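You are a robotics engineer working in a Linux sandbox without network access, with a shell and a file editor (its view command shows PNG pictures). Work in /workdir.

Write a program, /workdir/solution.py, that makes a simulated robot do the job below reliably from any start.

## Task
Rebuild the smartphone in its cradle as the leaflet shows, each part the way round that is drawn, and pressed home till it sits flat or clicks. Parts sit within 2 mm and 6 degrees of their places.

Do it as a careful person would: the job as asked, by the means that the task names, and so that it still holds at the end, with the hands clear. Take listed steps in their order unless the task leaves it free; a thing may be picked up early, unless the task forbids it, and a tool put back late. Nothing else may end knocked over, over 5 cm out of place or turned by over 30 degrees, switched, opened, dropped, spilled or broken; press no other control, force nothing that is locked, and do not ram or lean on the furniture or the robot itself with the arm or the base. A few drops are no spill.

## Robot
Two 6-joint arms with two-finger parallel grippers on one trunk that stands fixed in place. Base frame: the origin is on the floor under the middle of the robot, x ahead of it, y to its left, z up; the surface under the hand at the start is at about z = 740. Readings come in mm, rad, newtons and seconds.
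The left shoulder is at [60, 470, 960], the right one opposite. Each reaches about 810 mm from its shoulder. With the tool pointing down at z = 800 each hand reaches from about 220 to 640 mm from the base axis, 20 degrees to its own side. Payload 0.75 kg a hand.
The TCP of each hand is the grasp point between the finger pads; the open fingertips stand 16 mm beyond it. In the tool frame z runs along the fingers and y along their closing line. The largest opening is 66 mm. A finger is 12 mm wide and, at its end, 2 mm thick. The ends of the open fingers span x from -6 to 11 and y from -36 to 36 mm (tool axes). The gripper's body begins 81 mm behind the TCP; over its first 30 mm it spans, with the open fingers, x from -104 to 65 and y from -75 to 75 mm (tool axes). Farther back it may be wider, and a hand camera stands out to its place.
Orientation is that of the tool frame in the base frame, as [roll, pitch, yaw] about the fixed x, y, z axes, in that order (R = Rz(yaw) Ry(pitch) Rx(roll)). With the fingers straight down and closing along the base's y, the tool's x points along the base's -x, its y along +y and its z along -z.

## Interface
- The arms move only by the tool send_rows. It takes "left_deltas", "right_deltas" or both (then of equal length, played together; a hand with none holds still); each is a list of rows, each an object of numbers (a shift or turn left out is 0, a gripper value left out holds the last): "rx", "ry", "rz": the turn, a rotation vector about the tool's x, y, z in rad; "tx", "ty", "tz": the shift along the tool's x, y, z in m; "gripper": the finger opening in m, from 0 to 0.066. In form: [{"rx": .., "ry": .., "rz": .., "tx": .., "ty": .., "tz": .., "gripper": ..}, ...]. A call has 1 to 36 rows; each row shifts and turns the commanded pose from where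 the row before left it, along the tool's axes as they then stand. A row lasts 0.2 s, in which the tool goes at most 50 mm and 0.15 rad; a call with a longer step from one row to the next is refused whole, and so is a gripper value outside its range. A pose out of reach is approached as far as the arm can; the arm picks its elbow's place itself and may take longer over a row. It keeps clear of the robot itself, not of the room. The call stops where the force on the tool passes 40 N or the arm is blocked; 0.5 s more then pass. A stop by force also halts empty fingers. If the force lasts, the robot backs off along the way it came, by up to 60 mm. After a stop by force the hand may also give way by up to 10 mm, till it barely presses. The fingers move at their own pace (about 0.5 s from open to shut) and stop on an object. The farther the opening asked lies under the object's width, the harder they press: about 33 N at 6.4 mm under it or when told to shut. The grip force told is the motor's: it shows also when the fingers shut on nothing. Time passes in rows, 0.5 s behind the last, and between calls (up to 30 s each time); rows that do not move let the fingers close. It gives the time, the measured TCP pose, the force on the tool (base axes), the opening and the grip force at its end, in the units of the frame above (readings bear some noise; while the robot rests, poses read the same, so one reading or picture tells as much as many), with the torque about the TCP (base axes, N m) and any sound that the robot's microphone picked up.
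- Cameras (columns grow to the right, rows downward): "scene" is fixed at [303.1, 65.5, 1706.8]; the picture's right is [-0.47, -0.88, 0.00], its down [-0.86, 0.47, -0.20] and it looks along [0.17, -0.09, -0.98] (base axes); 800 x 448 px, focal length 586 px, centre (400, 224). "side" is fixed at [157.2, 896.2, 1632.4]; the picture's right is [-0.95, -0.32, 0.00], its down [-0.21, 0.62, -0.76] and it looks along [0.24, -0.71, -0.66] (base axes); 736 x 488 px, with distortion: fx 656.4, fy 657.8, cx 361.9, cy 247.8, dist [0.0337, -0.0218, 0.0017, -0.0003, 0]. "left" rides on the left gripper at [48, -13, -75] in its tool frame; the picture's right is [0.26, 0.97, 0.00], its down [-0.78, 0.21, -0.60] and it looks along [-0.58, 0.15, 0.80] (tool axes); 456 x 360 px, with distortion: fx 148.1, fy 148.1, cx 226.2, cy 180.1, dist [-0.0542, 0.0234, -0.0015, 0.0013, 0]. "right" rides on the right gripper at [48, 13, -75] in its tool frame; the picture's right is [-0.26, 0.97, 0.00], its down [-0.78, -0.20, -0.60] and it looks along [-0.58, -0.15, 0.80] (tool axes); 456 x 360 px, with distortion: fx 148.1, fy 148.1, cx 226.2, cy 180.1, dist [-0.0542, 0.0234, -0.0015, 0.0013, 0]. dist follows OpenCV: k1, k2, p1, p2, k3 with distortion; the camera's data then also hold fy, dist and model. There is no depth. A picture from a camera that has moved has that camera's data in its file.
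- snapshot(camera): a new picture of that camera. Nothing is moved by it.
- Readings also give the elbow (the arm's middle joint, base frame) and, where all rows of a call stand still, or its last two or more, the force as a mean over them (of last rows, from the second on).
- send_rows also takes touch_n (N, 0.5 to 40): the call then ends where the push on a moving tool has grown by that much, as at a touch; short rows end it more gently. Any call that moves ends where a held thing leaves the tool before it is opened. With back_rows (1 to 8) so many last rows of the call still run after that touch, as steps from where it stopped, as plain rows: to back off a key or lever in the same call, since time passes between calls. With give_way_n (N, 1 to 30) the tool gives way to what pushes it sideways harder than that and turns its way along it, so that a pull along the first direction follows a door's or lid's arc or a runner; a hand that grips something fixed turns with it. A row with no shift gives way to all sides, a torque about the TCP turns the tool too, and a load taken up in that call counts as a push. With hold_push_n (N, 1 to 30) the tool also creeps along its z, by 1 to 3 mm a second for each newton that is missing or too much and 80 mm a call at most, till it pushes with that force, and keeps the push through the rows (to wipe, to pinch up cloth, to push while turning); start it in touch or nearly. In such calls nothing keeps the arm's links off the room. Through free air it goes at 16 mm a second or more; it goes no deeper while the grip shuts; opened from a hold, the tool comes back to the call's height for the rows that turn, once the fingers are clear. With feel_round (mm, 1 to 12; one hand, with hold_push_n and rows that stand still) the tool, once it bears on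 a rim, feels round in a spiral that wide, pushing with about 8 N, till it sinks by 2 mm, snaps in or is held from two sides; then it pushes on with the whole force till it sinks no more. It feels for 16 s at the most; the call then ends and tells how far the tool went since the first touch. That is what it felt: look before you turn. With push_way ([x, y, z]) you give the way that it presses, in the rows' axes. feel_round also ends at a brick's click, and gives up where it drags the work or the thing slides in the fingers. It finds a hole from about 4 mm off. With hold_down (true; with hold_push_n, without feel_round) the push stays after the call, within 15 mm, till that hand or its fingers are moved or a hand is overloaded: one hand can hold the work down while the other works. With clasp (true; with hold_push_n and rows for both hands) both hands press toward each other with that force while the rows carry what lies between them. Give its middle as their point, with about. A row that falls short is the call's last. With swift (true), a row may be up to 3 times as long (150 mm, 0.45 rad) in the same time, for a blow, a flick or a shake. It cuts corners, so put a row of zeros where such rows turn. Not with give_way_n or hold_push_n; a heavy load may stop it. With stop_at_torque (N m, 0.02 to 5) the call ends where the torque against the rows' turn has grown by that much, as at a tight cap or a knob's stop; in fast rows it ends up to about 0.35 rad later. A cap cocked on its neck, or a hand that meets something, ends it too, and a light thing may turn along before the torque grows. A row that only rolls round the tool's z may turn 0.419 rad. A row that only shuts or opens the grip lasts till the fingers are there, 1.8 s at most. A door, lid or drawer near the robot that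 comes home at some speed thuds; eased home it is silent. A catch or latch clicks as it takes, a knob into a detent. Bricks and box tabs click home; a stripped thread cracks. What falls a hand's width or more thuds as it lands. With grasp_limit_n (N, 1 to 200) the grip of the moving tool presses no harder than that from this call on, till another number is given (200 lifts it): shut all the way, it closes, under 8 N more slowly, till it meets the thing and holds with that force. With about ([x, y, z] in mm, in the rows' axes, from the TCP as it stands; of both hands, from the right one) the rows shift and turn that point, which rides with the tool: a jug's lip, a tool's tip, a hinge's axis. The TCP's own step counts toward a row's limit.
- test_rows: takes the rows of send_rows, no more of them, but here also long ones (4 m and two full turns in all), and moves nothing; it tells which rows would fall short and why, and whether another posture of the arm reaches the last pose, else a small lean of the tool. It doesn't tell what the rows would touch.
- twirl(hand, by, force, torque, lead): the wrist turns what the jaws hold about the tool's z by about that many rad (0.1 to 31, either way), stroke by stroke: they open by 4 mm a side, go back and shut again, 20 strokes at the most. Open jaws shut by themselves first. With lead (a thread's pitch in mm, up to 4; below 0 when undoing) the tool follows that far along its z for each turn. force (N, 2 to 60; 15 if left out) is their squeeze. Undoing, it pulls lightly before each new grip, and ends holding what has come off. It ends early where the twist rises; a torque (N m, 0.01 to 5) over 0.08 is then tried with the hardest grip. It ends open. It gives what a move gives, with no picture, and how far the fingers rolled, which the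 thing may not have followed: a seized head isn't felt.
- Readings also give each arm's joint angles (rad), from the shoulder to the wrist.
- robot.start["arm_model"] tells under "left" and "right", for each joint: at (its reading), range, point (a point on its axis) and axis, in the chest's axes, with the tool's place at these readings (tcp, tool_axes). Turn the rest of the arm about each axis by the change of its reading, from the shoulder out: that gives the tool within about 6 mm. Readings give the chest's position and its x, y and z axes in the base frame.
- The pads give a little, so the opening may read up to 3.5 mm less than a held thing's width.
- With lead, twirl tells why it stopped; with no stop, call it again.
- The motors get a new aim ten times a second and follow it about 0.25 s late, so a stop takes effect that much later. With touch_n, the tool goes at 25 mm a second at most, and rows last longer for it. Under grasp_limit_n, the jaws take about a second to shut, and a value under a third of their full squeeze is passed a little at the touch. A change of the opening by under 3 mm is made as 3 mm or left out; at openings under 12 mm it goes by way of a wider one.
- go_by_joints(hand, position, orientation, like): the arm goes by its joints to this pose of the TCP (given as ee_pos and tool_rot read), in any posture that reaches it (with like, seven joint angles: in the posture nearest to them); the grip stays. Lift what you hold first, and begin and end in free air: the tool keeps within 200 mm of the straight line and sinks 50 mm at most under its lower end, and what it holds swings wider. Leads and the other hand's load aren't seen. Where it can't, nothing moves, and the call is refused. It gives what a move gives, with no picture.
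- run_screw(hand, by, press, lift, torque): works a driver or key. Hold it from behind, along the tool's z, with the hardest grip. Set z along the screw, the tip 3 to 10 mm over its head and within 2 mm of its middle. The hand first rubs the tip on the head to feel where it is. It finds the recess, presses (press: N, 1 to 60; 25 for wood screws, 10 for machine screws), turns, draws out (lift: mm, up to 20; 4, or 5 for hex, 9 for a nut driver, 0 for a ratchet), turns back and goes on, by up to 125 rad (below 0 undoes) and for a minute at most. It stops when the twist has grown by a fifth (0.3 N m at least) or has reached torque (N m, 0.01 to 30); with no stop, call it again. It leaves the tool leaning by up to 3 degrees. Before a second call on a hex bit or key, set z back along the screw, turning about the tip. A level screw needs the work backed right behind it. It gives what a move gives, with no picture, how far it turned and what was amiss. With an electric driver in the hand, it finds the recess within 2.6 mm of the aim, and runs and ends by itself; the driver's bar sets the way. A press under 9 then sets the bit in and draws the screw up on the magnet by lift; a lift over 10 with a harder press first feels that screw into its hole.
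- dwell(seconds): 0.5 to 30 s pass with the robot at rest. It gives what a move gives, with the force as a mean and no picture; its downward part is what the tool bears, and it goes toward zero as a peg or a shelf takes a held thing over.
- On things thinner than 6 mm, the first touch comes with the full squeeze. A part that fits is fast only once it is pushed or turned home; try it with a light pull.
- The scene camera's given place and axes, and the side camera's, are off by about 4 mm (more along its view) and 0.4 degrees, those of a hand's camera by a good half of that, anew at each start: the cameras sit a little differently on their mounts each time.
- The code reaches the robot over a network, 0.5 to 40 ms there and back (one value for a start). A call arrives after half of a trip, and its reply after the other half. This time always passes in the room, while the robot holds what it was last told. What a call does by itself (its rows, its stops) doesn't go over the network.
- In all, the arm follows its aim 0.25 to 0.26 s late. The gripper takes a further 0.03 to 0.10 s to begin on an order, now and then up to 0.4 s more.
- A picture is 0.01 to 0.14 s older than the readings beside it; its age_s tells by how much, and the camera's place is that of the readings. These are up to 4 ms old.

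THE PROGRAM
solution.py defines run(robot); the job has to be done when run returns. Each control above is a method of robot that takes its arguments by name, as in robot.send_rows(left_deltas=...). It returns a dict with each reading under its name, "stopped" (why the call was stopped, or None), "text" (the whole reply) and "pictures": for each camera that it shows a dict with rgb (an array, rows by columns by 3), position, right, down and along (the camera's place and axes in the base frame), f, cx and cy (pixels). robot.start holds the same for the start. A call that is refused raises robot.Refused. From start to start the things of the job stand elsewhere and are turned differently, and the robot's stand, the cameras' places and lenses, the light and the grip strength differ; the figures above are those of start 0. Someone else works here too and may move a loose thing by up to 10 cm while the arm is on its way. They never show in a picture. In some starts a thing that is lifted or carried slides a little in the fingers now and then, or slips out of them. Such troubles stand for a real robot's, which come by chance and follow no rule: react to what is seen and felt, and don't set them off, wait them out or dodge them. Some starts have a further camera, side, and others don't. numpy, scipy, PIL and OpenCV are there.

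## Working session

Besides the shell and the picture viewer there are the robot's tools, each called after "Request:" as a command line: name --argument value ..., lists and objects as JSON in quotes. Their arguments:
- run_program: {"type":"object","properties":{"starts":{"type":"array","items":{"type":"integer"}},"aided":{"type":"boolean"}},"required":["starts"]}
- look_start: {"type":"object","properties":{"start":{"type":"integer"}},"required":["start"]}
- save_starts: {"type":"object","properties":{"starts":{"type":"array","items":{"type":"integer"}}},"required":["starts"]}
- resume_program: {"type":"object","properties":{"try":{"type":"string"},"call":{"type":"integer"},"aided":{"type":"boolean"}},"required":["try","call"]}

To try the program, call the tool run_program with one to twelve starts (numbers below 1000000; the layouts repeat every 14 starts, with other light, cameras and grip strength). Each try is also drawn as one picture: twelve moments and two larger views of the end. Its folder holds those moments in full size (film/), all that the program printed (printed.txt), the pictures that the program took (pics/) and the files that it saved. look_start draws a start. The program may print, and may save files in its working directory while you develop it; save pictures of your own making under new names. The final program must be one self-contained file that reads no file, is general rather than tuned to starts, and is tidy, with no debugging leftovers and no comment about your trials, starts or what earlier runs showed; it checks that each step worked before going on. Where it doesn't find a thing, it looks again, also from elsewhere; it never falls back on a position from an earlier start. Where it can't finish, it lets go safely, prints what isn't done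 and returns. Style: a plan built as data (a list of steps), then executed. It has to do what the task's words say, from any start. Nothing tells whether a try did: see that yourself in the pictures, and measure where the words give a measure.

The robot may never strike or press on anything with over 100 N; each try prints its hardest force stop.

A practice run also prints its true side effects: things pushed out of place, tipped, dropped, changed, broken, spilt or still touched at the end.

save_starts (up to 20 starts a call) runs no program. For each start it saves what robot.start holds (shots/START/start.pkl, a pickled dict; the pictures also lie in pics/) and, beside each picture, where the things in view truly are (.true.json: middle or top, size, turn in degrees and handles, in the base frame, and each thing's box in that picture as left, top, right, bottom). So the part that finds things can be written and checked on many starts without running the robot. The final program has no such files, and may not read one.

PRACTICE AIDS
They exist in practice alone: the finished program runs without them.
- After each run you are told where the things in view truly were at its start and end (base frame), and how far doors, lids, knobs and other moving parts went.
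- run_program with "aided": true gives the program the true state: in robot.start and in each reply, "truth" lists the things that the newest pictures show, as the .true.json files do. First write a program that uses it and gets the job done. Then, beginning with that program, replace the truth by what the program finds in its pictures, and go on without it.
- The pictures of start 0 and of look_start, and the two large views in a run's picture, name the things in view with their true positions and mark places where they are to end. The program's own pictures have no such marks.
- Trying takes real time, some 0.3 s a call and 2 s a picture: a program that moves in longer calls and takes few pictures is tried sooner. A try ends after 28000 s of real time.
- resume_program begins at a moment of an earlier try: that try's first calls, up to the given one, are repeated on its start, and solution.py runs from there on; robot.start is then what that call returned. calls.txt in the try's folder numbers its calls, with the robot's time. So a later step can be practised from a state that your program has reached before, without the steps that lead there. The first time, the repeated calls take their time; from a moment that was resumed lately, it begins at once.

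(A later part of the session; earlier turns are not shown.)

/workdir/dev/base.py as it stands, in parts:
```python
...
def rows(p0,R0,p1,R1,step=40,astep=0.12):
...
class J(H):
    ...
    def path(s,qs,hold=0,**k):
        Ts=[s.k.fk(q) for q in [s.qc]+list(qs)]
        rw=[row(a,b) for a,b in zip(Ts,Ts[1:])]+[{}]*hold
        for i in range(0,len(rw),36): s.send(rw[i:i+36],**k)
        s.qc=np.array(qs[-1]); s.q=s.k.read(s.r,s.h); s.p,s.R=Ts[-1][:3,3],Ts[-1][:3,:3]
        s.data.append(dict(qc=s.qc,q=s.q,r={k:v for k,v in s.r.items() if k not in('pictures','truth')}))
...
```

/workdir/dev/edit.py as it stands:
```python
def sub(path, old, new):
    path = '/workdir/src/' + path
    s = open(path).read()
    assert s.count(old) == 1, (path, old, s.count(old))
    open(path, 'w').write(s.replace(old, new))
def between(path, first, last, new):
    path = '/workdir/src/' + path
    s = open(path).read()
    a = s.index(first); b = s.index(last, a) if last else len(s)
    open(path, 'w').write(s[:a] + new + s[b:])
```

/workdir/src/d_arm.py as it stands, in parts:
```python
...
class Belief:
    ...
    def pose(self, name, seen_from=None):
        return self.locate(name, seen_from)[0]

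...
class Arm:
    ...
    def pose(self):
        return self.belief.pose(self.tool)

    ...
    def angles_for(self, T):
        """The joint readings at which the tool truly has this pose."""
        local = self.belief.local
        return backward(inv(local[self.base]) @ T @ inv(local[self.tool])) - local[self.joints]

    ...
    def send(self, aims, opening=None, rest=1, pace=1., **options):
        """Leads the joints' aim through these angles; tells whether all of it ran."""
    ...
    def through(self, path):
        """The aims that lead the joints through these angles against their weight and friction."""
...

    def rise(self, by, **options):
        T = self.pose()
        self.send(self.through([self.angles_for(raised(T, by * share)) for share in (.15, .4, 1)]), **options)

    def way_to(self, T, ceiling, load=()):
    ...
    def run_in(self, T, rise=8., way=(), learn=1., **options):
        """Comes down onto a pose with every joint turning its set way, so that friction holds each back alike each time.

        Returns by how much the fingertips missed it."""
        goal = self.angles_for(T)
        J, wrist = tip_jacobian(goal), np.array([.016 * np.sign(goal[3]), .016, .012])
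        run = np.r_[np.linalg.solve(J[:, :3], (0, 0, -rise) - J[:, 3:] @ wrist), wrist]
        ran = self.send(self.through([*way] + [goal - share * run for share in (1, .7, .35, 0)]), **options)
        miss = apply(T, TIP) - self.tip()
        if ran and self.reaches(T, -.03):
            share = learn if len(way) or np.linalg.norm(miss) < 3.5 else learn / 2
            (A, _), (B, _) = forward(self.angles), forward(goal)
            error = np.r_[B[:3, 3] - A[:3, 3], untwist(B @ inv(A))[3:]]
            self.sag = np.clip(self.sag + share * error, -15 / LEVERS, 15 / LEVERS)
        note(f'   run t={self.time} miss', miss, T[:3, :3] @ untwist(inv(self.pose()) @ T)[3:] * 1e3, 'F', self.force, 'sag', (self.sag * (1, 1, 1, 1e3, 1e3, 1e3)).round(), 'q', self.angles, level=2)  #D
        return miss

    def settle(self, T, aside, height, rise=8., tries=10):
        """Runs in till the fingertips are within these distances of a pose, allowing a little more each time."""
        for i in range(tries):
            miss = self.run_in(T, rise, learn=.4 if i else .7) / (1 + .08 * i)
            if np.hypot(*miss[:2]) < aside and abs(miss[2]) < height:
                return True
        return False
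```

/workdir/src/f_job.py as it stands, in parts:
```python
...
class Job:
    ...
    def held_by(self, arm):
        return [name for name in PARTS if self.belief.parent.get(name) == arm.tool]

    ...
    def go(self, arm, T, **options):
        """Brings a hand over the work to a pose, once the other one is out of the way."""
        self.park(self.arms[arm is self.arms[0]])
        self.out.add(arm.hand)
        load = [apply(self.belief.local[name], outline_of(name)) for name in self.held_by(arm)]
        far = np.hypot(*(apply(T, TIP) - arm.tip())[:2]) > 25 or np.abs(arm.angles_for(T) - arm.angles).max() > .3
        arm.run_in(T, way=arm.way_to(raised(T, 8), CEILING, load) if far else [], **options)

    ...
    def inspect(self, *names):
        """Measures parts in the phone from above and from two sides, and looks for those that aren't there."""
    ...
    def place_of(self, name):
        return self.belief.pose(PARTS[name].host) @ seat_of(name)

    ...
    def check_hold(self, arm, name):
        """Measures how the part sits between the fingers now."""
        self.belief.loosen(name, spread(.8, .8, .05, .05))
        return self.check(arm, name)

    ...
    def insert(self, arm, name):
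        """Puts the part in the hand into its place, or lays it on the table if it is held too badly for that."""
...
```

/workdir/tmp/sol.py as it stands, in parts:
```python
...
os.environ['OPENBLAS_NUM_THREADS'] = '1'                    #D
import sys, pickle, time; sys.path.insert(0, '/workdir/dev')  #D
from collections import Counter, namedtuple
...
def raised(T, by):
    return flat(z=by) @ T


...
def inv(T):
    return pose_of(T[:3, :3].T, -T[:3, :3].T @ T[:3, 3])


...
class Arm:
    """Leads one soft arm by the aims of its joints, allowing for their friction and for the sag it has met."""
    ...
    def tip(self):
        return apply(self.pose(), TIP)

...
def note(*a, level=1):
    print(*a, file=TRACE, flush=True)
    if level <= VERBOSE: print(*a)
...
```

```bash
cd /workdir && for f in runs/03[567]*/trace.txt; do echo "== $f"; grep -E "INSPECT (main board|card reader|chip shield)|HOVER (card|chip)|PRESSED (card|chip)" $f | sed -E 's/ +/ /g' | awk '{printf "%s | ", $0} /main board/{print ""}' | sed -E 's/INSPECT (card reader|chip shield) . \[[^]]*\] misfit//g; s/INSPECT main board . /B/; s/HOVER (card|chip) [a-z]+ /H/g; s/PRESSED (card|chip) [a-z]+ /P/g' | cut -c1-260; done
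```

```text
== runs/035_start16/trace.txt
 B[ 0.33 -0.08 -0.02 -4.02 9.15 -2.83] misfit [0.4 0.2] | 
 H0 lift 0.0 [-0.36 -0.26 2.27] [ 1. 2. -1.] |   [0.29 1.6 ] |  P6 True |   [0.34 0.49] |  H4 lift 0.0 [-0.48 -0.06 2.5 ] [ 2. -3. 2.] |   [0.32 1.05] |  P11 True |   [0.12 0.36] |  B[ 0.05 -0.21 -0. -0.84 -1.13 1. ] misfit [0.23 0.03] | 
== runs/035_start18/trace.txt
== runs/035_start23/trace.txt
== runs/035_start31/trace.txt
 B[ 0.15 -0.04 -0.26 3.23 17.29 -5.79] misfit [0.31 0.03] | 
 H2 lift 0.0 [0.46 0.51 2.6 ] [ 3. -1. 3.] |   [0.47 1.67] |  P6 True |   [0.46 0.48] |  H0 lift 0.0 [-0.47 0.21 2.86] [ 1. -0. 5.] |   [0.2 1.75] |  P11 True |   [0.37 0.68] |  B[ -0.23 -0.74 0.9 -20.98 6.53 -30.98] misfit [1.14 1.53] | 
 B[ 0.56 -0.09 -0.17 10.11 -6.33 -0.27] misfit [0.57 0.17] | 
== runs/036_start16/trace.txt
 B[ 0.06 0.03 0.13 1.84 16.68 3.19] misfit [0.15 0.38] | 
 H3 lift 0.0 [0.02 0.07 1.86] [-1. -1. -2.] |   [0.18 1.58] |  P6 True |   [0.31 0.52] |  H3 lift 0.4 [-0.28 0.05 2.56] [ 3. -2. -1.] |   [0.97 1.24] |  P11 True |   [0.36 0.23] |  B[ 0.02 -0.24 0.08 -8.15 4.47 4.23] misfit [0.29 0.35] | 
== runs/036_start18/trace.txt
 B[ 0.13 -0.13 -0.11 16.25 22.41 7.58] misfit [0.33 0.59] | 
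 H2 lift 0.0 [0.1 0.22 2.16] [34. -3. 3.] |   [1.13 2.34] |  P6 True |   [1.75 1.16] |  H3 lift 0.5 [ 0.28 -0.51 6.01] [240. -6. -4.] |   [0.95 2.22] |  P27 False |   [2.97 1.37] | 
== runs/036_start20/trace.txt
== runs/036_start21/trace.txt
 B[ 0.13 0.11 -0.47 7.75 7.14 -4.5 ] misfit [ 0.25 -0.18] | 
 H1 lift 0.0 [0.01 0.45 2.46] [ 1. -0. 0.] |   [0.08 1.86] |  P6 True |   [0.21 0.57] |  H2 lift 0.3 [0.57 0.56 2.13] [2. 2. 0.] |   [0.34 1.42] |  P11 True |   [0.51 0.19] |  B[ 0.49 -0.28 -0.15 0.91 4.83 -11.69] misfit [ 0.8 -0.06] | 
== runs/036_start22/trace.txt
 B[-0.02 0.29 -0.07 -1.7 30.98 -4.27] misfit [0.35 0.35] | 
 H2 lift 0.0 [-0.19 0.37 1.49] [-1. -2. -1.] |   [0.14 1.5 ] |  P6 True |   [0.13 0.58] |  H2 lift 0.0 [0.05 0.62 1.83] [-0. -0. -1.] |   [0.85 1.5 ] |  P11 True |   [0.41 0.11] |  B[-0.04 0.38 0.14 -3.65 10.31 -7.92] misfit [0.48 0.36] | 
== runs/036_start23/trace.txt
 B[ 0.14 0.08 -0.07 1.42 18.38 -3.22] misfit [0.22 0.19] | 
 H0 lift 0.0 [-0.2 -0.08 1.81] [-2. 1. 1.] |   [0.09 1.62] |  P6 True |   [0.27 0.57] | 
== runs/037_start18/trace.txt
 B[ 0.09 -0.03 -0.18 14.32 23.33 11.06] misfit [0.38 0.48] | 
 H2 lift 0.0 [-0. -0.26 3.88] [35. 1. -0.] |   [0.68 1.64] |  P7 True |   [0.54 0.33] |  B[-1. 0.25 1.06 28.02 19.08 42.86] misfit [2.14 2.04] | 
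== runs/037_start20/trace.txt
 B[ 0.26 -0.02 -0.03 6.2 12.3 6.62] misfit [0.43 0.28] | 
 H2 lift 0.0 [0.06 0.22 2.51] [1. 1. 1.] |   [0.46 1.35] |  P7 True |   [0.3 0.32] |  B[-0.07 -0.28 0.15 2.12 13.02 -2.28] misfit [0.3 0.36] | 
 H3 lift 0.0 [-0.68 0.04 2.99] [-1. 4. -0.] |   [0.16 1.25] |  P12 True |   [0.25 0.22] |  B[ -1.01 -0.54 0.99 -33.49 -13.96 -42.73] misfit [2.16 2.05] | 
 B[ 0.23 -0.28 0.06 4.6 10.08 3.7 ] misfit [0.33 0.3 ] | 
== runs/037_start21/trace.txt
 B[ 0.25 -0.14 -0.39 9.07 21.9 -7. ] misfit [0.44 0.11] | 
 H3 lift 0.0 [0.34 0.23 3.61] [-2. 0. -3.] |   [0.98 2.51] |  P7 True |   [0.71 0.32] |  B[-0. 0.11 -0.12 4.43 22.91 -6.21] misfit [0.18 0.27] | 
 H1 lift 0.0 [0.13 0.03 3.59] [-1. -1. 2.] |   [0.44 1.26] |  P12 True |   [0.16 0.02] |  B[ 0.45 -0.35 -0.03 10.22 9.76 -6.98] misfit [0.64 0.36] | 
== runs/037_start23/trace.txt
 B[ 0.32 0.09 -0.05 9.37 14.24 3.51] misfit [0.41 0.37] | 
 H3 lift 0.0 [-0.11 0.28 2.83] [ 1. -2. -2.] |   [0.37 1.73] |  P7 True |   [0.37 0.48] |  B[ 0.24 -0.16 0.09 5.94 9.29 -2.68] misfit [0.31 0.36] | 
 H2 lift 0.0 [0.19 0.1 2.9 ] [ 1. -0. 3.] |   [0.9 1.85] |  P17 True |   [0.57 0.39] |  B[ -2.57 1.15 0.86 15.04 63.57 -94.17] misfit [5.15 1.95] | 
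 B[ 0.24 -0.32 -0.03 3.15 -8.12 2.27] misfit [0.35 0.15] | 
== runs/037_start24/trace.txt
 B[ 0.04 -0.02 -0.06 14.01 10.78 0.66] misfit [0.06 0.44] | 
 H0 lift 0.0 [0.36 0.37 2.91] [ 3. -0. -1.] |   [0.57 1.44] |  P7 True |   [0.53 0.52] |  B[ 0.13 0. 0.11 9.41 20.02 0.44] misfit [0.14 0.6 ] | 
 H1 lift 0.0 [-0.23 -0.07 3.03] [-0. 1. 4.] |   [0.5 1.5] |  P12 True |   [ 0.32 -0.02] |  B[ 0.42 -0.08 0.1 5.52 3.13 -3.3 ] misfit [0.51 0.29] | 
== runs/037_start25/trace.txt
 B[ 0.23 -0.29 -0.18 0.68 12.8 -7.53] misfit [ 0.44 -0.01] | 
 H4 lift 0.0 [-0.33 0.2 3.14] [-1. 1. -2.] |   [0.59 1.41] |  P7 True |   [0.51 0.5 ] |  B[ 0.35 -0.37 0.06 -0.18 17.5 -6.6 ] misfit [0.53 0.28] | 
 H3 lift 0.0 [ 0.52 -0.13 2.78] [ 0. 1. -2.] |   [0.69 1.19] |  P7 True |   [0.09 0. ] |  B[-0.09 -0.25 0.15 -1.61 10.83 -5.71] misfit [0.32 0.32] | 
```

```bash
cd /workdir && for f in runs/037*/trace.txt; do echo "== $f"; awk '/placed (chip shield|card reader)/{p=1} /INSPECT main board/{if(p)print; p=0} p' $f | grep -E "push|PRESSED|INSPECT main" | cut -c1-110; done
```

```text
== runs/037_start18/trace.txt
   push 7 [0.61 0.61 1.99] F [-3.4 -5.3  7.5] aim1 1.027 True
  PRESSED card reader 7 True
  INSPECT main board 3 [-1.    0.25  1.06 28.02 19.08 42.86] misfit [2.14 2.04]
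== runs/037_start20/trace.txt
   push 7 [ 1.25 -0.7   2.26] F [ 1.2 -0.9  8. ] aim1 1.031 True
  PRESSED card reader 7 True
  INSPECT main board 3 [-0.07 -0.28  0.15  2.12 13.02 -2.28] misfit [0.3  0.36]
   push 7 [-0.23 -0.56  1.03] F [-0.7  0.7  8.2] aim1 1.015 False
   push 12 [ 0.46 -1.01  2.4 ] F [ 1.   0.6 13.7] aim1 1.031 True
  PRESSED chip shield 12 True
  INSPECT main board 3 [ -1.01  -0.54   0.99 -33.49 -13.96 -42.73] misfit [2.16 2.05]
== runs/037_start21/trace.txt
   push 7 [1.25 0.65 2.36] F [-2.4  2.6  9.4] aim1 1.017 True
  PRESSED card reader 7 True
  INSPECT main board 3 [-0.    0.11 -0.12  4.43 22.91 -6.21] misfit [0.18 0.27]
   push 7 [ 1.   -1.42  1.59] F [-3.7  5.1  8.9] aim1 1.008 False
   push 12 [ 0.93 -1.57  2.86] F [ 5.3 -3.2 13.4] aim1 1.024 True
  PRESSED chip shield 12 True
  INSPECT main board 3 [ 0.45 -0.35 -0.03 10.22  9.76 -6.98] misfit [0.64 0.36]
== runs/037_start23/trace.txt
   push 7 [ 0.44 -1.58  2.42] F [ 1.6 -0.6  9.3] aim1 0.956 True
  PRESSED card reader 7 True
  INSPECT main board 3 [ 0.24 -0.16  0.09  5.94  9.29 -2.68] misfit [0.31 0.36]
   push 7 [ 0.79 -0.5   0.95] F [-1.3  1.3  9.5] aim1 0.904 False
   push 12 [ 0.94 -0.68  1.43] F [-3.9  3.3 15.7] aim1 0.919 False
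   push 17 [ 1.25 -1.1   2.45] F [ 7.2 -6.6 18.4] aim1 0.934 True
  PRESSED chip shield 17 True
  INSPECT main board 3 [ -2.57   1.15   0.86  15.04  63.57 -94.17] misfit [5.15 1.95]
== runs/037_start24/trace.txt
   push 7 [ 0.89 -0.87  2.76] F [-3.1  3.   7.9] aim1 1.026 True
  PRESSED card reader 7 True
  INSPECT main board 3 [ 0.13  0.    0.11  9.41 20.02  0.44] misfit [0.14 0.6 ]
   push 7 [ 0.8  -2.    2.07] F [-0.3  1.4  9.2] aim1 1.011 False
   push 12 [ 1.41 -2.29  2.91] F [ 2.1 -0.9 13.3] aim1 1.027 True
  PRESSED chip shield 12 True
  INSPECT main board 3 [ 0.42 -0.08  0.1   5.52  3.13 -3.3 ] misfit [0.51 0.29]
== runs/037_start25/trace.txt
   push 7 [0.95 0.97 2.35] F [-3.4  3.   8.1] aim1 1.031 True
  PRESSED card reader 7 True
  INSPECT main board 3 [ 0.35 -0.37  0.06 -0.18 17.5  -6.6 ] misfit [0.53 0.28]
   push 7 [ 0.49 -0.97  2.24] F [ 0.6 -0.6  6.8] aim1 1.017 True
  PRESSED chip shield 7 True
  INSPECT main board 3 [-0.09 -0.25  0.15 -1.61 10.83 -5.71] misfit [0.32 0.32]
```

```bash
cd /workdir && awk '/LEG chip shield left/{p=1} /INSPECT main board/{if(p)print; p=0} p' runs/037_start23/trace.txt | grep -E "see . main|push|PRESSED|INSPECT|HOVER|room|CK|run" | cut -c1-170 | tail -42
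```

```text
   run t=730.8 miss [-0.48 -0.18  0.48] [-1.22 -1.26  2.07] F [-4.6  4.6  2.4] sag [-1. -1.  7. -4. -3.  5.] q [-0.8   1.09  0.87 -0.6   0.78 -2.02]
CK 479 held chip shield t=734 truth [463.0, -61.0, 778.0] yaw -87.0 tilt 1 [777.0, 780.0]
   run t=737.5 miss [1.45 1.7  0.02] [ 9.19 -8.27 -0.81] F [-12.    4.6   2.3] sag [  0.   0.   8.   3. -13.   5.] q [-0.43  1.02  0.92 -0.69  1.05 -1.64]
   see l main board      like 0.96 sup 0.79 shift [-0.04  0.06 -0.03] [ 0. -0.  1.] chi 0.5 blur 0.57
   run t=739.5 miss [-0.72 -0.14 -0.02] [ 2.01  5.4  -4.88] F [-11.4   5.5   1.6] sag [-0.  0.  8.  7. -8. -1.] q [-0.43  1.03  0.93 -0.69  1.02 -1.63]
   see l main board      like 0.96 sup 0.78 shift [-0.07  0.03 -0.02] [ 1. -0.  2.] chi 0.9 blur 0.57
   run t=741.7 miss [0.11 0.53 0.59] [-2.27 -1.62  4.74] F [-12.4   4.7   2.6] sag [-0.  1.  8.  5. -8.  3.] q [-0.44  1.05  0.87 -0.64  1.06 -1.67]
   run t=743.2 miss [-0.81  0.33 -1.29] [-2.31 -2.43  2.31] F [-13.    5.5   2.1] sag [-1.  1.  7.  4. -9.  4.] q [-0.44  1.06  0.86 -0.64  1.06 -1.67]
   run t=744.7 miss [ 0.64 -0.1   0.11] [-1.28  0.01  0.59] F [-11.8   5.1   0.8] sag [-0.  1.  7.  4. -9.  5.] q [-0.44  1.06  0.88 -0.65  1.05 -1.66]
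   run t=746.3 miss [-0.2  -0.09  0.1 ] [-1.24  0.02 -3.39] F [-10.4   3.7   3.1] sag [-1.  1.  7.  4. -8.  4.] q [-0.44  1.06  0.88 -0.65  1.04 -1.66]
  HOVER chip shield 2 lift 0.0 [0.19 0.1  2.9 ] [ 1. -0.  3.]
   room 5
   run t=759.6 miss [-0.84 -3.03  0.11] [-7.64  0.62 -5.  ] F [-7.4  7.5  2.3] sag [-1. -2.  7. -4. -7. -2.] q [-0.76  0.84  1.21  0.64  0.74  2.02]
   see l main board      like 0.94 sup 0.75 shift [-1.99  0.78 -0.1 ] [  3.  -2. -53.] chi 4.9 blur 0.58
   run t=762.3 miss [-1.61  0.03 -2.11] [ 2.43  7.42 -0.2 ] F [-5.5  6.5  1.8] sag [-2. -2.  6. -4.  1. -0.] q [-0.87  0.72  1.45  0.74  0.7   1.8 ]
   see l main board      like 0.95 sup 0.74 shift [0.15 0.13 0.3 ] [10. 16. -8.] chi 2.9 blur 0.61
   run t=765.0 miss [ 0.24  0.71 -1.13] [ 6.12 -5.9  -3.54] F [-5.8  5.2  2.3] sag [-2. -2.  5.  2. -4. -4.] q [-0.7   0.63  1.63  0.77  0.55  1.88]
   see l main board      like 0.96 sup 0.78 shift [-0.07 -0.14  0.25] [-2.  8. -6.] chi 2.3 blur 0.62
  INSPECT chip shield 3 [ 0.5  -0.04  1.42 -1.77 46.19 32.23] misfit [0.9  1.85]
CK 496 placed chip shield t=765 truth [571.0, 108.0, 768.0] yaw -91.0 tilt 5 [766.0, 771.0]
   run t=767.8 miss [-1.11 -1.25  1.04] [-4.34 -3.18 -0.31] F [-4.3  4.   2.3] sag [-2. -3.  6. -2. -3. -7.] q [-0.68  0.87  1.19  0.36  0.65  2.53]
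   run t=769.3 miss [1.23 1.23 1.23] [ 3.12 -5.85  2.12] F [-8.3  8.1  2.8] sag [-2. -2.  6. -0. -7. -6.] q [-0.69  0.88  1.2   0.35  0.63  2.52]
   run t=770.8 miss [ 0.46  0.5  -0.51] [-3.07  0.35  5.77] F [-8.8  7.1  1.7] sag [-1. -2.  6. -3. -7. -1.] q [-0.69  0.88  1.2   0.36  0.62  2.52]
   push 7 [ 0.79 -0.5   0.95] F [-1.3  1.3  9.5] aim1 0.904 False
   push 12 [ 0.94 -0.68  1.43] F [-3.9  3.3 15.7] aim1 0.919 False
   push 17 [ 1.25 -1.1   2.45] F [ 7.2 -6.6 18.4] aim1 0.934 True
  PRESSED chip shield 17 True
   run t=778.6 miss [-1.98 -0.69  0.17] [-2.14  4.03  2.06] F [-5.4  6.2  2.3] sag [-3. -3.  6. -7. -2.  1.] q [-0.76  0.84  1.22  0.63  0.73  2.03]
   see l main board      like 0.96 sup 0.79 shift [-0.71  0.2  -0.07] [  3.   0. -24.] chi 2.0 blur 0.57
   run t=781.2 miss [-0.67  0.02 -2.25] [ 8.19  0.21 -2.12] F [-5.6  6.7  2.3] sag [-2. -2.  5.  1. -1.  0.] q [-0.87  0.72  1.46  0.74  0.7   1.8 ]
   see l main board      like 0.96 sup 0.78 shift [0.07 0.13 0.19] [-0. 21. -2.] chi 2.3 blur 0.60
   run t=783.9 miss [0.43 0.33 0.26] [-1.52 -1.85 -2.45] F [-6.2  6.3  2.1] sag [-2. -2.  5. -3. -1. -1.] q [-0.7   0.63  1.64  0.79  0.55  1.86]
   see l main board      like 0.95 sup 0.78 shift [-0.06 -0.09  0.25] [-1.  6. -2.] chi 1.7 blur 0.62
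  INSPECT chip shield 3 [ 0.01  0.2   0.21  1.38 17.09 40.37] misfit [0.57 0.39]
CK 510 done chip shield t=784 truth [571.0, 108.0, 767.0] yaw -93.0 tilt 5 [765.0, 769.0]
   run t=786.7 miss [ 0.2  -0.32  0.72] [-6.38 -4.97  3.62] F [-6.6  8.6  2. ] sag [ -2.  -3.   6. -11.  -2.   2.] q [-0.77  0.87  1.15  0.6   0.78  2.05]
   see l main board      like 0.95 sup 0.79 shift [-2.2   1.14  0.43] [ 22. -14. -93.] chi 2.3 blur 0.58
   run t=789.2 miss [-0.64  0.48  0.27] [-0.47  1.55 -4.67] F [-5.5  7.9  1.9] sag [ -2.  -3.   6. -12.   1.  -1.] q [-0.88  0.75  1.39  0.72  0.73  1.82]
   see l main board      like 0.96 sup 0.81 shift [-0.17  0.1   0.26] [-10.  69.  -1.] chi 2.9 blur 0.59
   run t=791.8 miss [ 0.28  0.   -2.08] [11.79 -6.39 -5.52] F [-4.3  5.   2.2] sag [-2. -3.  4. -2. -3. -7.] q [-0.72  0.64  1.6   0.75  0.57  1.88]
   see l main board      like 0.94 sup 0.78 shift [-0.21 -0.16  0.24] [-1.  9. -1.] chi 2.2 blur 0.62
  INSPECT main board 3 [ -2.57   1.15   0.86  15.04  63.57 -94.17] misfit [5.15 1.95]
```

```bash
cd /workdir && cat build.py; ls runs/037_start23/ck_4[6-9]*; ls runs/037_start18/ck_4*; ls runs/037_start20/ck_5*; awk '/LEG chip shield left/{p=1} /INSPECT main board/{if(p)print; p=0} p' runs/037_start20/trace.txt | grep -E "see . main|push|PRESSED|INSPECT|HOVER|room|CK|run" | cut -c1-170 | tail -42 | head -32
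```

```text
"""python3 build.py [debug] [resume=runs/X/ck_N.pkl] [stop='done battery'] [exp=file] [v=1] [out=solution.py]"""
import sys,glob,re
args=dict(a.partition('=')[::2] for a in sys.argv[1:])
files=sorted(glob.glob('/workdir/src/[a-y]_*.py'))
text='\n\n'.join(open(f).read() for f in files)
if 'debug' in args:
    text+='\n\n'+open('/workdir/src/z_debug.py').read()
    if 'resume' in args: text+=f"\nRESUME={('/workdir/'+args['resume'])!r}\n"
    if 'stop' in args: text+=f"\nSTOP={args['stop']!r}\n"
    if 'v' in args: text+=f"\nVERBOSE={args['v']}\n"
    if 'exp' in args: text+='\n'+open(args['exp']).read()
else:
    text=''.join(l for l in text.splitlines(True) if not l.rstrip().endswith('#D'))
    text=re.sub(r'\n\n\n(?=    )','\n\n',text)
open(args.get('out','/workdir/solution.py'),'w').write(text)
compile(text,'solution','exec')
runs/037_start23/ck_461.pkl
runs/037_start23/ck_467.pkl
runs/037_start23/ck_479.pkl
runs/037_start23/ck_496.pkl
runs/037_start18/ck_419.pkl
runs/037_start18/ck_431.pkl
runs/037_start18/ck_448.pkl
runs/037_start18/ck_460.pkl
runs/037_start18/ck_49.pkl
runs/037_start20/ck_51.pkl
runs/037_start20/ck_515.pkl
runs/037_start20/ck_528.pkl
runs/037_start20/ck_534.pkl
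runs/037_start20/ck_546.pkl
runs/037_start20/ck_564.pkl
runs/037_start20/ck_583.pkl
runs/037_start20/ck_599.pkl
   see l main board      like 0.92 sup 0.70 shift [-0.    0.02 -0.03] [ 0.  0. -2.] chi 0.5 blur 0.57
   run t=873.0 miss [ 1.02 -0.25 -0.6 ] [ 3.    0.39 -2.14] F [-3.3  4.   1.6] sag [-1. -2.  2. -8. -6. -0.] q [-0.78  1.01  0.93  0.41  0.78  2.12]
   run t=874.5 miss [ 0.52 -1.4   1.25] [-3.7  -2.25 -1.67] F [-9.5  9.8  2.6] sag [ -1.  -3.   3. -10.  -6.  -0.] q [-0.78  1.02  0.92  0.41  0.79  2.12]
   run t=876.1 miss [ 1.72 -0.1   0.22] [ 0.97 -3.86  0.65] F [-8.8  9.7  1.4] sag [ -0.  -3.   3. -10.  -7.   2.] q [-0.78  1.01  0.93  0.4   0.78  2.13]
   run t=877.6 miss [-0.37  0.61 -1.35] [-1.55 -3.26  1.57] F [-10.    9.7   1.5] sag [ -0.  -2.   3. -11.  -8.   3.] q [-0.78  1.03  0.9   0.4   0.79  2.13]
   run t=879.2 miss [ 0.39 -0.82  1.6 ] [ 2.28 -1.52 -2.03] F [-9.6  9.7  1.7] sag [ -0.  -3.   3. -10.  -8.   2.] q [-0.78  1.02  0.92  0.41  0.77  2.12]
   run t=880.7 miss [ 0.78 -1.07  0.01] [ 2.14 -0.53 -4.1 ] F [-7.9  9.4  2.8] sag [  0.  -3.   3. -10.  -8.   2.] q [-0.78  1.02  0.93  0.41  0.77  2.11]
   run t=882.3 miss [ 0.67 -0.05  0.02] [ 0.97 -3.83  0.44] F [-9.4 10.2  3.2] sag [  0.  -3.   4. -10.  -9.   3.] q [-0.78  1.02  0.92  0.4   0.78  2.12]
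  HOVER chip shield 3 lift 0.0 [-0.68  0.04  2.99] [-1.  4. -0.]
   room 10
   run t=886.5 miss [-0.31  1.15  0.19] [-0.64 -1.45 -2.17] F [-7.8 10.2  2.1] sag [ -0.  -2.   4. -11.  -8.   1.] q [-0.85  0.98  0.95  0.63  0.84  1.94]
   see l main board      like 0.96 sup 0.76 shift [-0.54 -0.41  0.09] [  3.   1. -23.] chi 1.9 blur 0.57
   run t=889.1 miss [-2.31 -1.39 -2.48] [ 4.74 13.44  3.1 ] F [-2.7  5.7  2.6] sag [-3. -3.  1. -7.  4.  5.] q [-0.95  0.83  1.24  0.75  0.77  1.71]
   see l main board      like 0.96 sup 0.79 shift [0.06 0.01 0.26] [-0.  9. -1.] chi 1.5 blur 0.58
   run t=891.7 miss [ 1.16 -0.74 -0.09] [-1.82 -7.53 -1.87] F [-3.7  3.5  2.7] sag [ -2.  -3.   1. -12.   0.   3.] q [-0.81  0.71  1.48  0.78  0.62  1.76]
   see l main board      like 0.95 sup 0.79 shift [-0.15 -0.13  0.43] [-1.  2. -2.] chi 2.6 blur 0.61
  INSPECT chip shield 3 [  0.03  -0.15   0.89 -27.37   3.2   -0.84] misfit [0.16 1.25]
CK 583 placed chip shield t=892 truth [571.0, 57.0, 768.0] yaw -91.0 tilt 3 [766.0, 770.0]
   run t=894.4 miss [ 1.63 -0.63  2.99] [ 8.62 -8.73 -1.4 ] F [-8.2  8.6  2.2] sag [-0. -4.  3. -6. -8.  0.] q [-0.76  0.96  1.02  0.35  0.67  2.48]
   run t=896.0 miss [-1.08  0.31  0.12] [ 0.8  -6.31  2.68] F [-8.8  8.7  2.5] sag [ -1.  -4.   4.  -8. -11.   1.] q [-0.76  0.98  0.99  0.36  0.68  2.49]
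   run t=897.5 miss [-0.96  0.07 -0.34] [-1.95  7.5  -1.4 ] F [-8.3  9.   2.8] sag [ -1.  -4.   4. -10.  -7.   3.] q [-0.77  0.98  1.01  0.38  0.66  2.47]
   run t=899.0 miss [-0.92  0.7  -0.52] [ 0.8   1.15 -1.17] F [-7.3  8.1  1.3] sag [-2. -3.  3. -9. -6.  2.] q [-0.77  0.98  1.    0.37  0.67  2.47]
   run t=900.6 miss [ 1.29 -0.67  0.98] [ 3.31 -3.72 -5.06] F [-8.6  8.6  1.6] sag [-1. -4.  4. -7. -7. -0.] q [-0.77  0.98  1.02  0.37  0.66  2.46]
   run t=902.2 miss [-0.24 -0.26  0.63] [-4.46 -1.41 -0.7 ] F [-5.1  3.7  2.7] sag [ -2.  -4.   4. -10.  -7.  -1.] q [-0.77  0.99  1.    0.37  0.67  2.47]
   push 7 [-0.23 -0.56  1.03] F [-0.7  0.7  8.2] aim1 1.015 False
   push 12 [ 0.46 -1.01  2.4 ] F [ 1.   0.6 13.7] aim1 1.031 True
  PRESSED chip shield 12 True
   run t=909.1 miss [ 0.82  0.71 -0.78] [ 3.83 -0.95 -0.55] F [-7.3  9.4  2.2] sag [-1. -3.  4. -8. -7.  1.] q [-0.85  0.97  0.97  0.63  0.83  1.94]
   see l main board      like 0.97 sup 0.79 shift [-0.17  0.07  0.15] [ -3.   0. -12.] chi 1.0 blur 0.55
   run t=911.7 miss [-1.78  1.67 -2.9 ] [-1.07  4.66  6.03] F [-3.7  5.1  2.2] sag [ -2.  -2.   1. -12.   1.   6.] q [-0.95  0.85  1.21  0.73  0.8   1.74]
   see l main board      like 0.94 sup 0.79 shift [0.05 0.07 0.11] [-9. -7.  2.] chi 1.5 blur 0.58
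   run t=914.3 miss [ 0.09 -1.73  1.65] [ 8.78 -7.17 -2.85] F [-4.4  5.1  1.9] sag [-3. -4.  2. -4. -4.  3.] q [-0.8   0.71  1.48  0.78  0.6   1.76]
```

```bash
cd /workdir && cat > tmp/e_watch.py <<'E'
_call=Arm.call
def call(self, rows, **o):
    r=_call(self, rows, **o)
    t=self.robot.snapshot(camera=self.hand).get('truth') or []
    s=' | '.join(f"{x['name'][-6:]} {x['centre']} {x['yaw']} t{x['tilt']}" for x in t if any(k in x['name'] for k in ('main board','shield','reader')))
    note('W', len(rows), 'g' if 'gripper' in rows[0] else ' ', self.tip()-JOB.place_of('chip shield')[:3,3], s, level=-1)
    return r
Arm.call=call
def experiment(job):
    global JOB; JOB=job
    name=[n for a in job.arms for n in job.held_by(a)][0]
    arm=[a for a in job.arms if job.held_by(a)][0]
    job.insert(arm,name)
    job.inspect(name)
E
python3 build.py debug resume=runs/037_start23/ck_479.pkl exp=tmp/e_watch.py v=-1
```

```text
(no output)
```

Request:
resume_program --try "037_start23" --call 479 --aided true

```text
start 23: the program ran to its end; ended at 762 s after 25 calls; force stops 0; side effects: none; picture: runs/038_start23/film.png
truly, at the start (base frame, mm): screen frame middle [531.0, 227.0, 756.0], turned -88.0 degrees; earpiece middle [579.0, -154.0, 755.0], turned -87.0 degrees; loudspeaker middle [518.0, -33.0, 756.0], turned -87.0 degrees; vibration unit middle [524.0, -157.0, 756.0], turned -87.0 degrees; main board middle [394.0, 222.0, 755.0], turned -88.0 degrees; flat battery pack middle [391.0, 312.0, 756.0], turned -88.0 degrees; main camera middle [573.0, -30.0, 756.0], turned -87.0 degrees; wide camera middle [576.0, -92.0, 756.0], turned -87.0 degrees; charging socket block middle [521.0, -95.0, 756.0], turned -87.0 degrees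; chip shield middle [464.0, -63.0, 754.0], turned -87.0 degrees; card reader middle [468.0, -133.0, 754.0], turned -87.0 degrees; board cover middle [407.0, -56.0, 754.0], turned -87.0 degrees; speaker cover middle [412.0, -146.0, 754.0], turned -87.0 degrees; back cover middle [514.0, 391.0, 749.0], turned -15.0 degrees; module mat middle [491.0, -96.0, 746.0], turned -87.0 degrees; wide plug middle [354.0, -408.0, 744.0], turned -90.0 degrees
truly, at the end (base frame, mm): screen frame middle [540.0, 95.0, 761.0], turned -90.0 degrees; earpiece middle [596.0, 77.0, 764.0], turned -90.0 degrees; loudspeaker middle [489.0, 111.0, 765.0], turned -90.0 degrees; vibration unit middle [489.0, 74.0, 765.0], turned -90.0 degrees; main board middle [572.0, 95.0, 764.0], turned -90.0 degrees; flat battery pack middle [391.0, 312.0, 756.0], turned -88.0 degrees; main camera middle [594.0, 115.0, 766.0], turned -89.0 degrees; wide camera middle [595.0, 98.0, 765.0], turned -90.0 degrees; charging socket block middle [489.0, 89.0, 765.0], turned -91.0 degrees; chip shield middle [572.0, 107.0, 767.0], turned -91.0 degrees; card reader middle [572.0, 81.0, 766.0], turned -91.0 degrees; board cover middle [407.0, -56.0, 754.0], turned -87.0 degrees; speaker cover middle [412.0, -146.0, 754.0], turned -87.0 degrees; back cover middle [514.0, 391.0, 749.0], turned -15.0 degrees; wide parts mat middle [477.0, 270.0, 746.0], turned -88.0 degrees; wide plug middle [354.0, -408.0, 744.0], turned -90.0 degrees
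W 12   [-0.53 -4.79 24.21]  board [572.0, 95.0, 764.0] -90.0 t0 | shield [571.0, 106.0, 788.0] -90.0 t2 | reader [572.0, 81.0, 766.0] -91.0 t0
W 5   [-0.67 -3.75 13.62]  board [572.0, 95.0, 764.0] -90.0 t0 | shield [571.0, 107.0, 778.0] -90.0 t2 | reader [572.0, 81.0, 766.0] -91.0 t0
W 5   [-0.11 -3.48 10.3 ]  board [572.0, 95.0, 764.0] -90.0 t0 | shield [572.0, 107.0, 774.0] -91.0 t2 | reader [572.0, 81.0, 766.0] -91.0 t0
W 5   [ 0.66 -2.98  5.48]  board [572.0, 95.0, 764.0] -90.0 t0 | shield [572.0, 108.0, 770.0] -91.0 t3 | reader [572.0, 81.0, 766.0] -91.0 t0
W 3 g [ 0.49 -2.95  5.84]  board [572.0, 95.0, 764.0] -90.0 t0 | shield [572.0, 107.0, 767.0] -91.0 t0 | reader [572.0, 81.0, 766.0] -91.0 t0
W 4   [-0.13 -2.84 21.62]  board [572.0, 95.0, 764.0] -90.0 t0 | shield [572.0, 107.0, 767.0] -91.0 t0 | reader [572.0, 81.0, 766.0] -91.0 t0
W 36 g [-5.18 17.84 33.08]  board [572.0, 95.0, 764.0] -90.0 t0 | shield [572.0, 107.0, 767.0] -91.0 t0 | reader [572.0, 81.0, 766.0] -91.0 t0
W 12   [-1.38  4.47 35.68]  board [572.0, 95.0, 764.0] -90.0 t0 | shield [572.0, 107.0, 767.0] -91.0 t0 | reader [572.0, 81.0, 766.0] -91.0 t0
W 8 g [-69.71 -10.22  34.18]  board [572.0, 95.0, 764.0] -90.0 t0 | shield [572.0, 107.0, 767.0] -91.0 t0 | reader [572.0, 81.0, 766.0] -91.0 t0
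W 8 g [-41.51  69.79  33.59]  board [572.0, 95.0, 764.0] -90.0 t0 | shield [572.0, 107.0, 767.0] -91.0 t0 | reader [572.0, 81.0, 766.0] -91.0 t0
END calls 504 pictures 5 cpu 2
```

```bash
cd /workdir && sed -n '479,492p' runs/037_start23/calls.txt; cat > solution.py <<'E'
def run(robot):
    pass
E
```

```text
479 734.5 s send_rows
480 737.5 s send_rows
481 737.5 s snapshot
482 739.5 s send_rows
483 739.6 s snapshot
484 741.7 s send_rows
485 743.2 s send_rows
486 744.7 s send_rows
487 746.3 s send_rows
488 747.6 s send_rows
489 749.0 s send_rows
490 756.7 s send_rows
491 759.6 s send_rows
492 759.7 s snapshot
```

Request:
resume_program --try "037_start23" --call 487 --aided true

```text
start 23: the program ran to its end; ended at 746 s after 0 calls; force stops 0; side effects: sp shield is still touched; picture: runs/039_start23/film.png
truly, at the start (base frame, mm): screen frame middle [531.0, 227.0, 756.0], turned -88.0 degrees; earpiece middle [579.0, -154.0, 755.0], turned -87.0 degrees; loudspeaker middle [518.0, -33.0, 756.0], turned -87.0 degrees; vibration unit middle [524.0, -157.0, 756.0], turned -87.0 degrees; main board middle [394.0, 222.0, 755.0], turned -88.0 degrees; flat battery pack middle [391.0, 312.0, 756.0], turned -88.0 degrees; main camera middle [573.0, -30.0, 756.0], turned -87.0 degrees; wide camera middle [576.0, -92.0, 756.0], turned -87.0 degrees; charging socket block middle [521.0, -95.0, 756.0], turned -87.0 degrees; chip shield middle [464.0, -63.0, 754.0], turned -87.0 degrees; card reader middle [468.0, -133.0, 754.0], turned -87.0 degrees; board cover middle [407.0, -56.0, 754.0], turned -87.0 degrees; speaker cover middle [412.0, -146.0, 754.0], turned -87.0 degrees; back cover middle [514.0, 391.0, 749.0], turned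 -15.0 degrees; module mat middle [491.0, -96.0, 746.0], turned -87.0 degrees; wide plug middle [354.0, -408.0, 744.0], turned -90.0 degrees
truly, at the end (base frame, mm): screen frame middle [540.0, 95.0, 761.0], turned -90.0 degrees; earpiece middle [596.0, 78.0, 764.0], turned -90.0 degrees; loudspeaker middle [488.0, 111.0, 765.0], turned -89.0 degrees; vibration unit middle [488.0, 74.0, 765.0], turned -91.0 degrees; main board middle [569.0, 97.0, 765.0], turned -96.0 degrees; flat battery pack middle [391.0, 312.0, 756.0], turned -88.0 degrees; main camera middle [594.0, 115.0, 766.0], turned -89.0 degrees; wide camera middle [595.0, 98.0, 765.0], turned -90.0 degrees; charging socket block middle [488.0, 90.0, 765.0], turned -91.0 degrees; chip shield middle [572.0, 107.0, 770.0], turned -90.0 degrees; card reader middle [568.0, 83.0, 767.0], turned -98.0 degrees; board cover middle [407.0, -56.0, 754.0], turned -87.0 degrees; speaker cover middle [412.0, -146.0, 754.0], turned -87.0 degrees; back cover middle [514.0, 391.0, 749.0], turned -15.0 degrees; leaflet middle [743.0, 131.0, 873.0], turned -88.0 degrees; wide parts mat middle [477.0, 270.0, 746.0], turned -88.0 degrees
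```

Request:
resume_program --try "037_start23" --call 486 --aided true

```text
start 23: the program ran to its end; ended at 745 s after 0 calls; force stops 0; side effects: sp shield is still touched; picture: runs/040_start23/film.png
truly, at the start (base frame, mm): screen frame middle [531.0, 227.0, 756.0], turned -88.0 degrees; earpiece middle [579.0, -154.0, 755.0], turned -87.0 degrees; loudspeaker middle [518.0, -33.0, 756.0], turned -87.0 degrees; vibration unit middle [524.0, -157.0, 756.0], turned -87.0 degrees; main board middle [394.0, 222.0, 755.0], turned -88.0 degrees; flat battery pack middle [391.0, 312.0, 756.0], turned -88.0 degrees; main camera middle [573.0, -30.0, 756.0], turned -87.0 degrees; wide camera middle [576.0, -92.0, 756.0], turned -87.0 degrees; charging socket block middle [521.0, -95.0, 756.0], turned -87.0 degrees; chip shield middle [464.0, -63.0, 754.0], turned -87.0 degrees; card reader middle [468.0, -133.0, 754.0], turned -87.0 degrees; board cover middle [407.0, -56.0, 754.0], turned -87.0 degrees; speaker cover middle [412.0, -146.0, 754.0], turned -87.0 degrees; back cover middle [514.0, 391.0, 749.0], turned -15.0 degrees; module mat middle [491.0, -96.0, 746.0], turned -87.0 degrees; wide plug middle [354.0, -408.0, 744.0], turned -90.0 degrees
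truly, at the end (base frame, mm): screen frame middle [540.0, 95.0, 761.0], turned -90.0 degrees; earpiece middle [596.0, 78.0, 764.0], turned -90.0 degrees; loudspeaker middle [488.0, 111.0, 765.0], turned -89.0 degrees; vibration unit middle [488.0, 74.0, 765.0], turned -91.0 degrees; main board middle [570.0, 96.0, 765.0], turned -92.0 degrees; flat battery pack middle [391.0, 312.0, 756.0], turned -88.0 degrees; main camera middle [594.0, 115.0, 766.0], turned -89.0 degrees; wide camera middle [595.0, 98.0, 765.0], turned -90.0 degrees; charging socket block middle [488.0, 90.0, 765.0], turned -91.0 degrees; chip shield middle [571.0, 107.0, 770.0], turned -90.0 degrees; card reader middle [569.0, 82.0, 767.0], turned -94.0 degrees; board cover middle [407.0, -56.0, 754.0], turned -87.0 degrees; speaker cover middle [412.0, -146.0, 754.0], turned -87.0 degrees; back cover middle [514.0, 391.0, 749.0], turned -15.0 degrees; leaflet middle [743.0, 131.0, 873.0], turned -88.0 degrees; wide parts mat middle [477.0, 270.0, 746.0], turned -88.0 degrees
```

```bash
cd /workdir && cat > tmp/ed.py <<'E'
import sys; sys.path.insert(0,'/workdir/dev')
from edit import *
sub('src/d_arm.py','''    def rise(self, by, **options):
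        T = self.pose()
        self.send(self.through([self.angles_for(raised(T, by * share)) for share in (.15, .4, 1)]), **options)
''','''    def lift_off(self):
        """An aim at which the shoulder alone raises the hand a little; where all joints set off at once, it dips first."""
        aim = self.aim.copy()
        aim[1] = self.through([self.angles - (0, .005, 0, 0, 0, 0)])[0][1]
        return aim

    def rise(self, by, **options):
        T = self.pose()
        self.send([self.lift_off()] + self.through([self.angles_for(raised(T, by * share)) for share in (.4, 1)]), **options)
''')
sub('src/d_arm.py','''self.send(self.through([*way] + [goal - share * run for share in (1, .7, .35, 0)]), **options)''',
'''self.send([self.lift_off()] + self.through([*way] + [goal - share * run for share in (1, .7, .35, 0)]), **options)''')
E
python3 tmp/ed.py; cat > tmp/e_watch.py <<'E'
def experiment(job):
    name='chip shield'; arm=[a for a in job.arms if job.held_by(a)][0]
    def T(h): return raised(job.place_of(name)@inv(job.belief.local[name]),h)
    job.go(arm,T(18)); job.check_hold(arm,name); job.go(arm,T(9)); job.check_hold(arm,name)
    arm.settle(T(8),1,1.5,tries=3); G=T(2.3)
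    for variant in 'BA':
        if variant=='A': Arm.lift_off=lambda self: self.aim
        for i in range(10):
            m=arm.run_in(G,learn=.4)
            t=job.robot.snapshot(camera=arm.hand).get('truth') or []
            note(variant, m, *(f"{x['centre']} {x['yaw']}" for x in t if 'main board' in x['name']), level=-1)
E
python3 build.py debug resume=runs/037_start23/ck_479.pkl exp=tmp/e_watch.py v=-1
```

```text
Traceback (most recent call last):
  File "/workdir/tmp/ed.py", line 3, in <module>
    sub('src/d_arm.py','''    def rise(self, by, **options):
    ~~~^^^^^^^^^^^^^^^^^^^^^^^^^^^^^^^^^^^^^^^^^^^^^^^^^^^^^
  File "/workdir/dev/edit.py", line 3, in sub
    s = open(path).read()
        ~~~~^^^^^^
FileNotFoundError: [Errno 2] No such file or directory: '/workdir/src/src/d_arm.py'
```

Request:
resume_program --try "037_start23" --call 479 --aided true

```text
start 23: the program ran to its end; ended at 773 s after 45 calls; force stops 0; side effects: sp shield is still touched; picture: runs/041_start23/film.png
truly, at the start (base frame, mm): screen frame middle [531.0, 227.0, 756.0], turned -88.0 degrees; earpiece middle [579.0, -154.0, 755.0], turned -87.0 degrees; loudspeaker middle [518.0, -33.0, 756.0], turned -87.0 degrees; vibration unit middle [524.0, -157.0, 756.0], turned -87.0 degrees; main board middle [394.0, 222.0, 755.0], turned -88.0 degrees; flat battery pack middle [391.0, 312.0, 756.0], turned -88.0 degrees; main camera middle [573.0, -30.0, 756.0], turned -87.0 degrees; wide camera middle [576.0, -92.0, 756.0], turned -87.0 degrees; charging socket block middle [521.0, -95.0, 756.0], turned -87.0 degrees; chip shield middle [464.0, -63.0, 754.0], turned -87.0 degrees; card reader middle [468.0, -133.0, 754.0], turned -87.0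 degrees; board cover middle [407.0, -56.0, 754.0], turned -87.0 degrees; speaker cover middle [412.0, -146.0, 754.0], turned -87.0 degrees; back cover middle [514.0, 391.0, 749.0], turned -15.0 degrees; module mat middle [491.0, -96.0, 746.0], turned -87.0 degrees; wide plug middle [354.0, -408.0, 744.0], turned -90.0 degrees
truly, at the end (base frame, mm): screen frame middle [540.0, 95.0, 761.0], turned -90.0 degrees; earpiece middle [596.0, 78.0, 764.0], turned -90.0 degrees; loudspeaker middle [488.0, 111.0, 765.0], turned -90.0 degrees; vibration unit middle [488.0, 74.0, 765.0], turned -90.0 degrees; main board middle [570.0, 95.0, 765.0], turned -92.0 degrees; flat battery pack middle [391.0, 312.0, 756.0], turned -88.0 degrees; main camera middle [594.0, 115.0, 766.0], turned -89.0 degrees; wide camera middle [595.0, 98.0, 765.0], turned -90.0 degrees; charging socket block middle [488.0, 90.0, 765.0], turned -91.0 degrees; chip shield middle [571.0, 107.0, 769.0], turned -91.0 degrees; card reader middle [570.0, 81.0, 767.0], turned -94.0 degrees; board cover middle [407.0, -56.0, 754.0], turned -87.0 degrees; speaker cover middle [412.0, -146.0, 754.0], turned -87.0 degrees; back cover middle [514.0, 391.0, 749.0], turned -15.0 degrees; leaflet middle [743.0, 131.0, 873.0], turned -88.0 degrees; wide parts mat middle [477.0, 270.0, 746.0], turned -88.0 degrees
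B [-0.8   0.34 -0.84] [572.0, 95.0, 764.0] -90.0
B [-0.71 -0.24 -1.06] [572.0, 95.0, 764.0] -90.0
B [-0.34 -0.03 -0.84] [572.0, 95.0, 764.0] -90.0
B [0.56 0.1  0.11] [571.0, 95.0, 764.0] -90.0
B [ 0.43  0.15 -0.32] [571.0, 95.0, 764.0] -90.0
B [0.36 0.98 0.45] [572.0, 95.0, 764.0] -90.0
B [-0.25 -0.07 -0.52] [571.0, 95.0, 764.0] -90.0
B [ 0.56 -0.21  0.45] [571.0, 95.0, 764.0] -90.0
B [-0.15  0.09  0.05] [571.0, 96.0, 764.0] -90.0
B [ 1.06  0.98 -0.52] [570.0, 95.0, 765.0] -94.0
A [1.06 0.89 0.57] [570.0, 95.0, 765.0] -93.0
A [0.51 0.9  0.16] [570.0, 95.0, 765.0] -94.0
A [-0.02  0.28  0.82] [572.0, 96.0, 764.0] -90.0
A [-0.7  -0.76 -0.07] [572.0, 95.0, 764.0] -90.0
A [-0.29 -0.69  0.48] [572.0, 96.0, 765.0] -90.0
A [-1.05 -0.76 -1.06] [571.0, 96.0, 764.0] -90.0
A [-0.01  0.13  0.48] [572.0, 95.0, 764.0] -90.0
A [-0.08  0.04  1.15] [572.0, 96.0, 764.0] -90.0
A [ 0.21 -0.22  0.03] [571.0, 96.0, 764.0] -90.0
A [0.91 0.09 0.81] [570.0, 95.0, 765.0] -92.0
END calls 524 pictures 2 cpu 1
```

```bash
cd /workdir && sed -i "s#'src/#'#" tmp/ed.py && python3 tmp/ed.py && sed -i "s/for variant in 'BA'/for variant in 'BB'/" tmp/e_watch.py && python3 build.py debug resume=runs/037_start23/ck_479.pkl exp=tmp/e_watch.py v=-1 && grep -c lift_off solution.py
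```

```text
4
```

Request:
resume_program --try "037_start23" --call 479 --aided true

```text
start 23: the program ran to its end; ended at 777 s after 45 calls; force stops 0; side effects: sp shield is still touched; picture: runs/042_start23/film.png
truly, at the start (base frame, mm): screen frame middle [531.0, 227.0, 756.0], turned -88.0 degrees; earpiece middle [579.0, -154.0, 755.0], turned -87.0 degrees; loudspeaker middle [518.0, -33.0, 756.0], turned -87.0 degrees; vibration unit middle [524.0, -157.0, 756.0], turned -87.0 degrees; main board middle [394.0, 222.0, 755.0], turned -88.0 degrees; flat battery pack middle [391.0, 312.0, 756.0], turned -88.0 degrees; main camera middle [573.0, -30.0, 756.0], turned -87.0 degrees; wide camera middle [576.0, -92.0, 756.0], turned -87.0 degrees; charging socket block middle [521.0, -95.0, 756.0], turned -87.0 degrees; chip shield middle [464.0, -63.0, 754.0], turned -87.0 degrees; card reader middle [468.0, -133.0, 754.0], turned -87.0 degrees; board cover middle [407.0, -56.0, 754.0], turned -87.0 degrees; speaker cover middle [412.0, -146.0, 754.0], turned -87.0 degrees; back cover middle [514.0, 391.0, 749.0], turned -15.0 degrees; module mat middle [491.0, -96.0, 746.0], turned -87.0 degrees; wide plug middle [354.0, -408.0, 744.0], turned -90.0 degrees
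truly, at the end (base frame, mm): screen frame middle [540.0, 95.0, 761.0], turned -90.0 degrees; earpiece middle [595.0, 77.0, 764.0], turned -90.0 degrees; loudspeaker middle [488.0, 111.0, 765.0], turned -90.0 degrees; vibration unit middle [488.0, 74.0, 765.0], turned -90.0 degrees; main board middle [571.0, 95.0, 764.0], turned -90.0 degrees; flat battery pack middle [391.0, 312.0, 756.0], turned -88.0 degrees; main camera middle [594.0, 115.0, 766.0], turned -89.0 degrees; wide camera middle [595.0, 98.0, 765.0], turned -90.0 degrees; charging socket block middle [488.0, 89.0, 765.0], turned -91.0 degrees; chip shield middle [571.0, 107.0, 769.0], turned -91.0 degrees; card reader middle [571.0, 81.0, 766.0], turned -91.0 degrees; board cover middle [407.0, -56.0, 754.0], turned -87.0 degrees; speaker cover middle [412.0, -146.0, 754.0], turned -87.0 degrees; back cover middle [514.0, 391.0, 749.0], turned -15.0 degrees; leaflet middle [743.0, 131.0, 873.0], turned -88.0 degrees; wide parts mat middle [477.0, 270.0, 746.0], turned -88.0 degrees
B [-0.58 -0.2  -0.18] [572.0, 95.0, 764.0] -90.0
B [-0.97 -0.22 -0.66] [572.0, 95.0, 764.0] -90.0
B [-1.37 -0.18  0.33] [572.0, 95.0, 764.0] -90.0
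B [ 0.67 -0.18  0.91] [572.0, 96.0, 764.0] -90.0
B [-0.36 -0.16 -0.72] [572.0, 96.0, 764.0] -90.0
B [-0.19  0.8  -0.57] [572.0, 96.0, 764.0] -90.0
B [ 0.64 -0.38  0.24] [572.0, 96.0, 764.0] -90.0
B [0.19 0.25 0.22] [572.0, 96.0, 764.0] -90.0
B [0.01 0.25 0.62] [572.0, 95.0, 764.0] -90.0
B [ 0.46 -0.07 -0.08] [572.0, 95.0, 764.0] -90.0
B [ 0.74  0.83 -0.17] [572.0, 95.0, 764.0] -90.0
B [ 0.61 -0.77 -0.24] [572.0, 95.0, 764.0] -90.0
B [-0.44 -0.04 -0.45] [572.0, 95.0, 764.0] -90.0
B [-0.4   0.33 -0.14] [572.0, 95.0, 764.0] -90.0
B [-0.74 -1.12 -0.16] [572.0, 95.0, 764.0] -90.0
B [-0.43  0.42  0.59] [572.0, 95.0, 764.0] -90.0
B [0.25 0.07 0.85] [572.0, 96.0, 764.0] -90.0
B [-0.49 -0.62  0.25] [572.0, 95.0, 764.0] -90.0
B [ 0.81  0.06 -0.63] [572.0, 95.0, 764.0] -90.0
B [1.16 0.5  0.6 ] [571.0, 95.0, 764.0] -90.0
END calls 524 pictures 2 cpu 1
```

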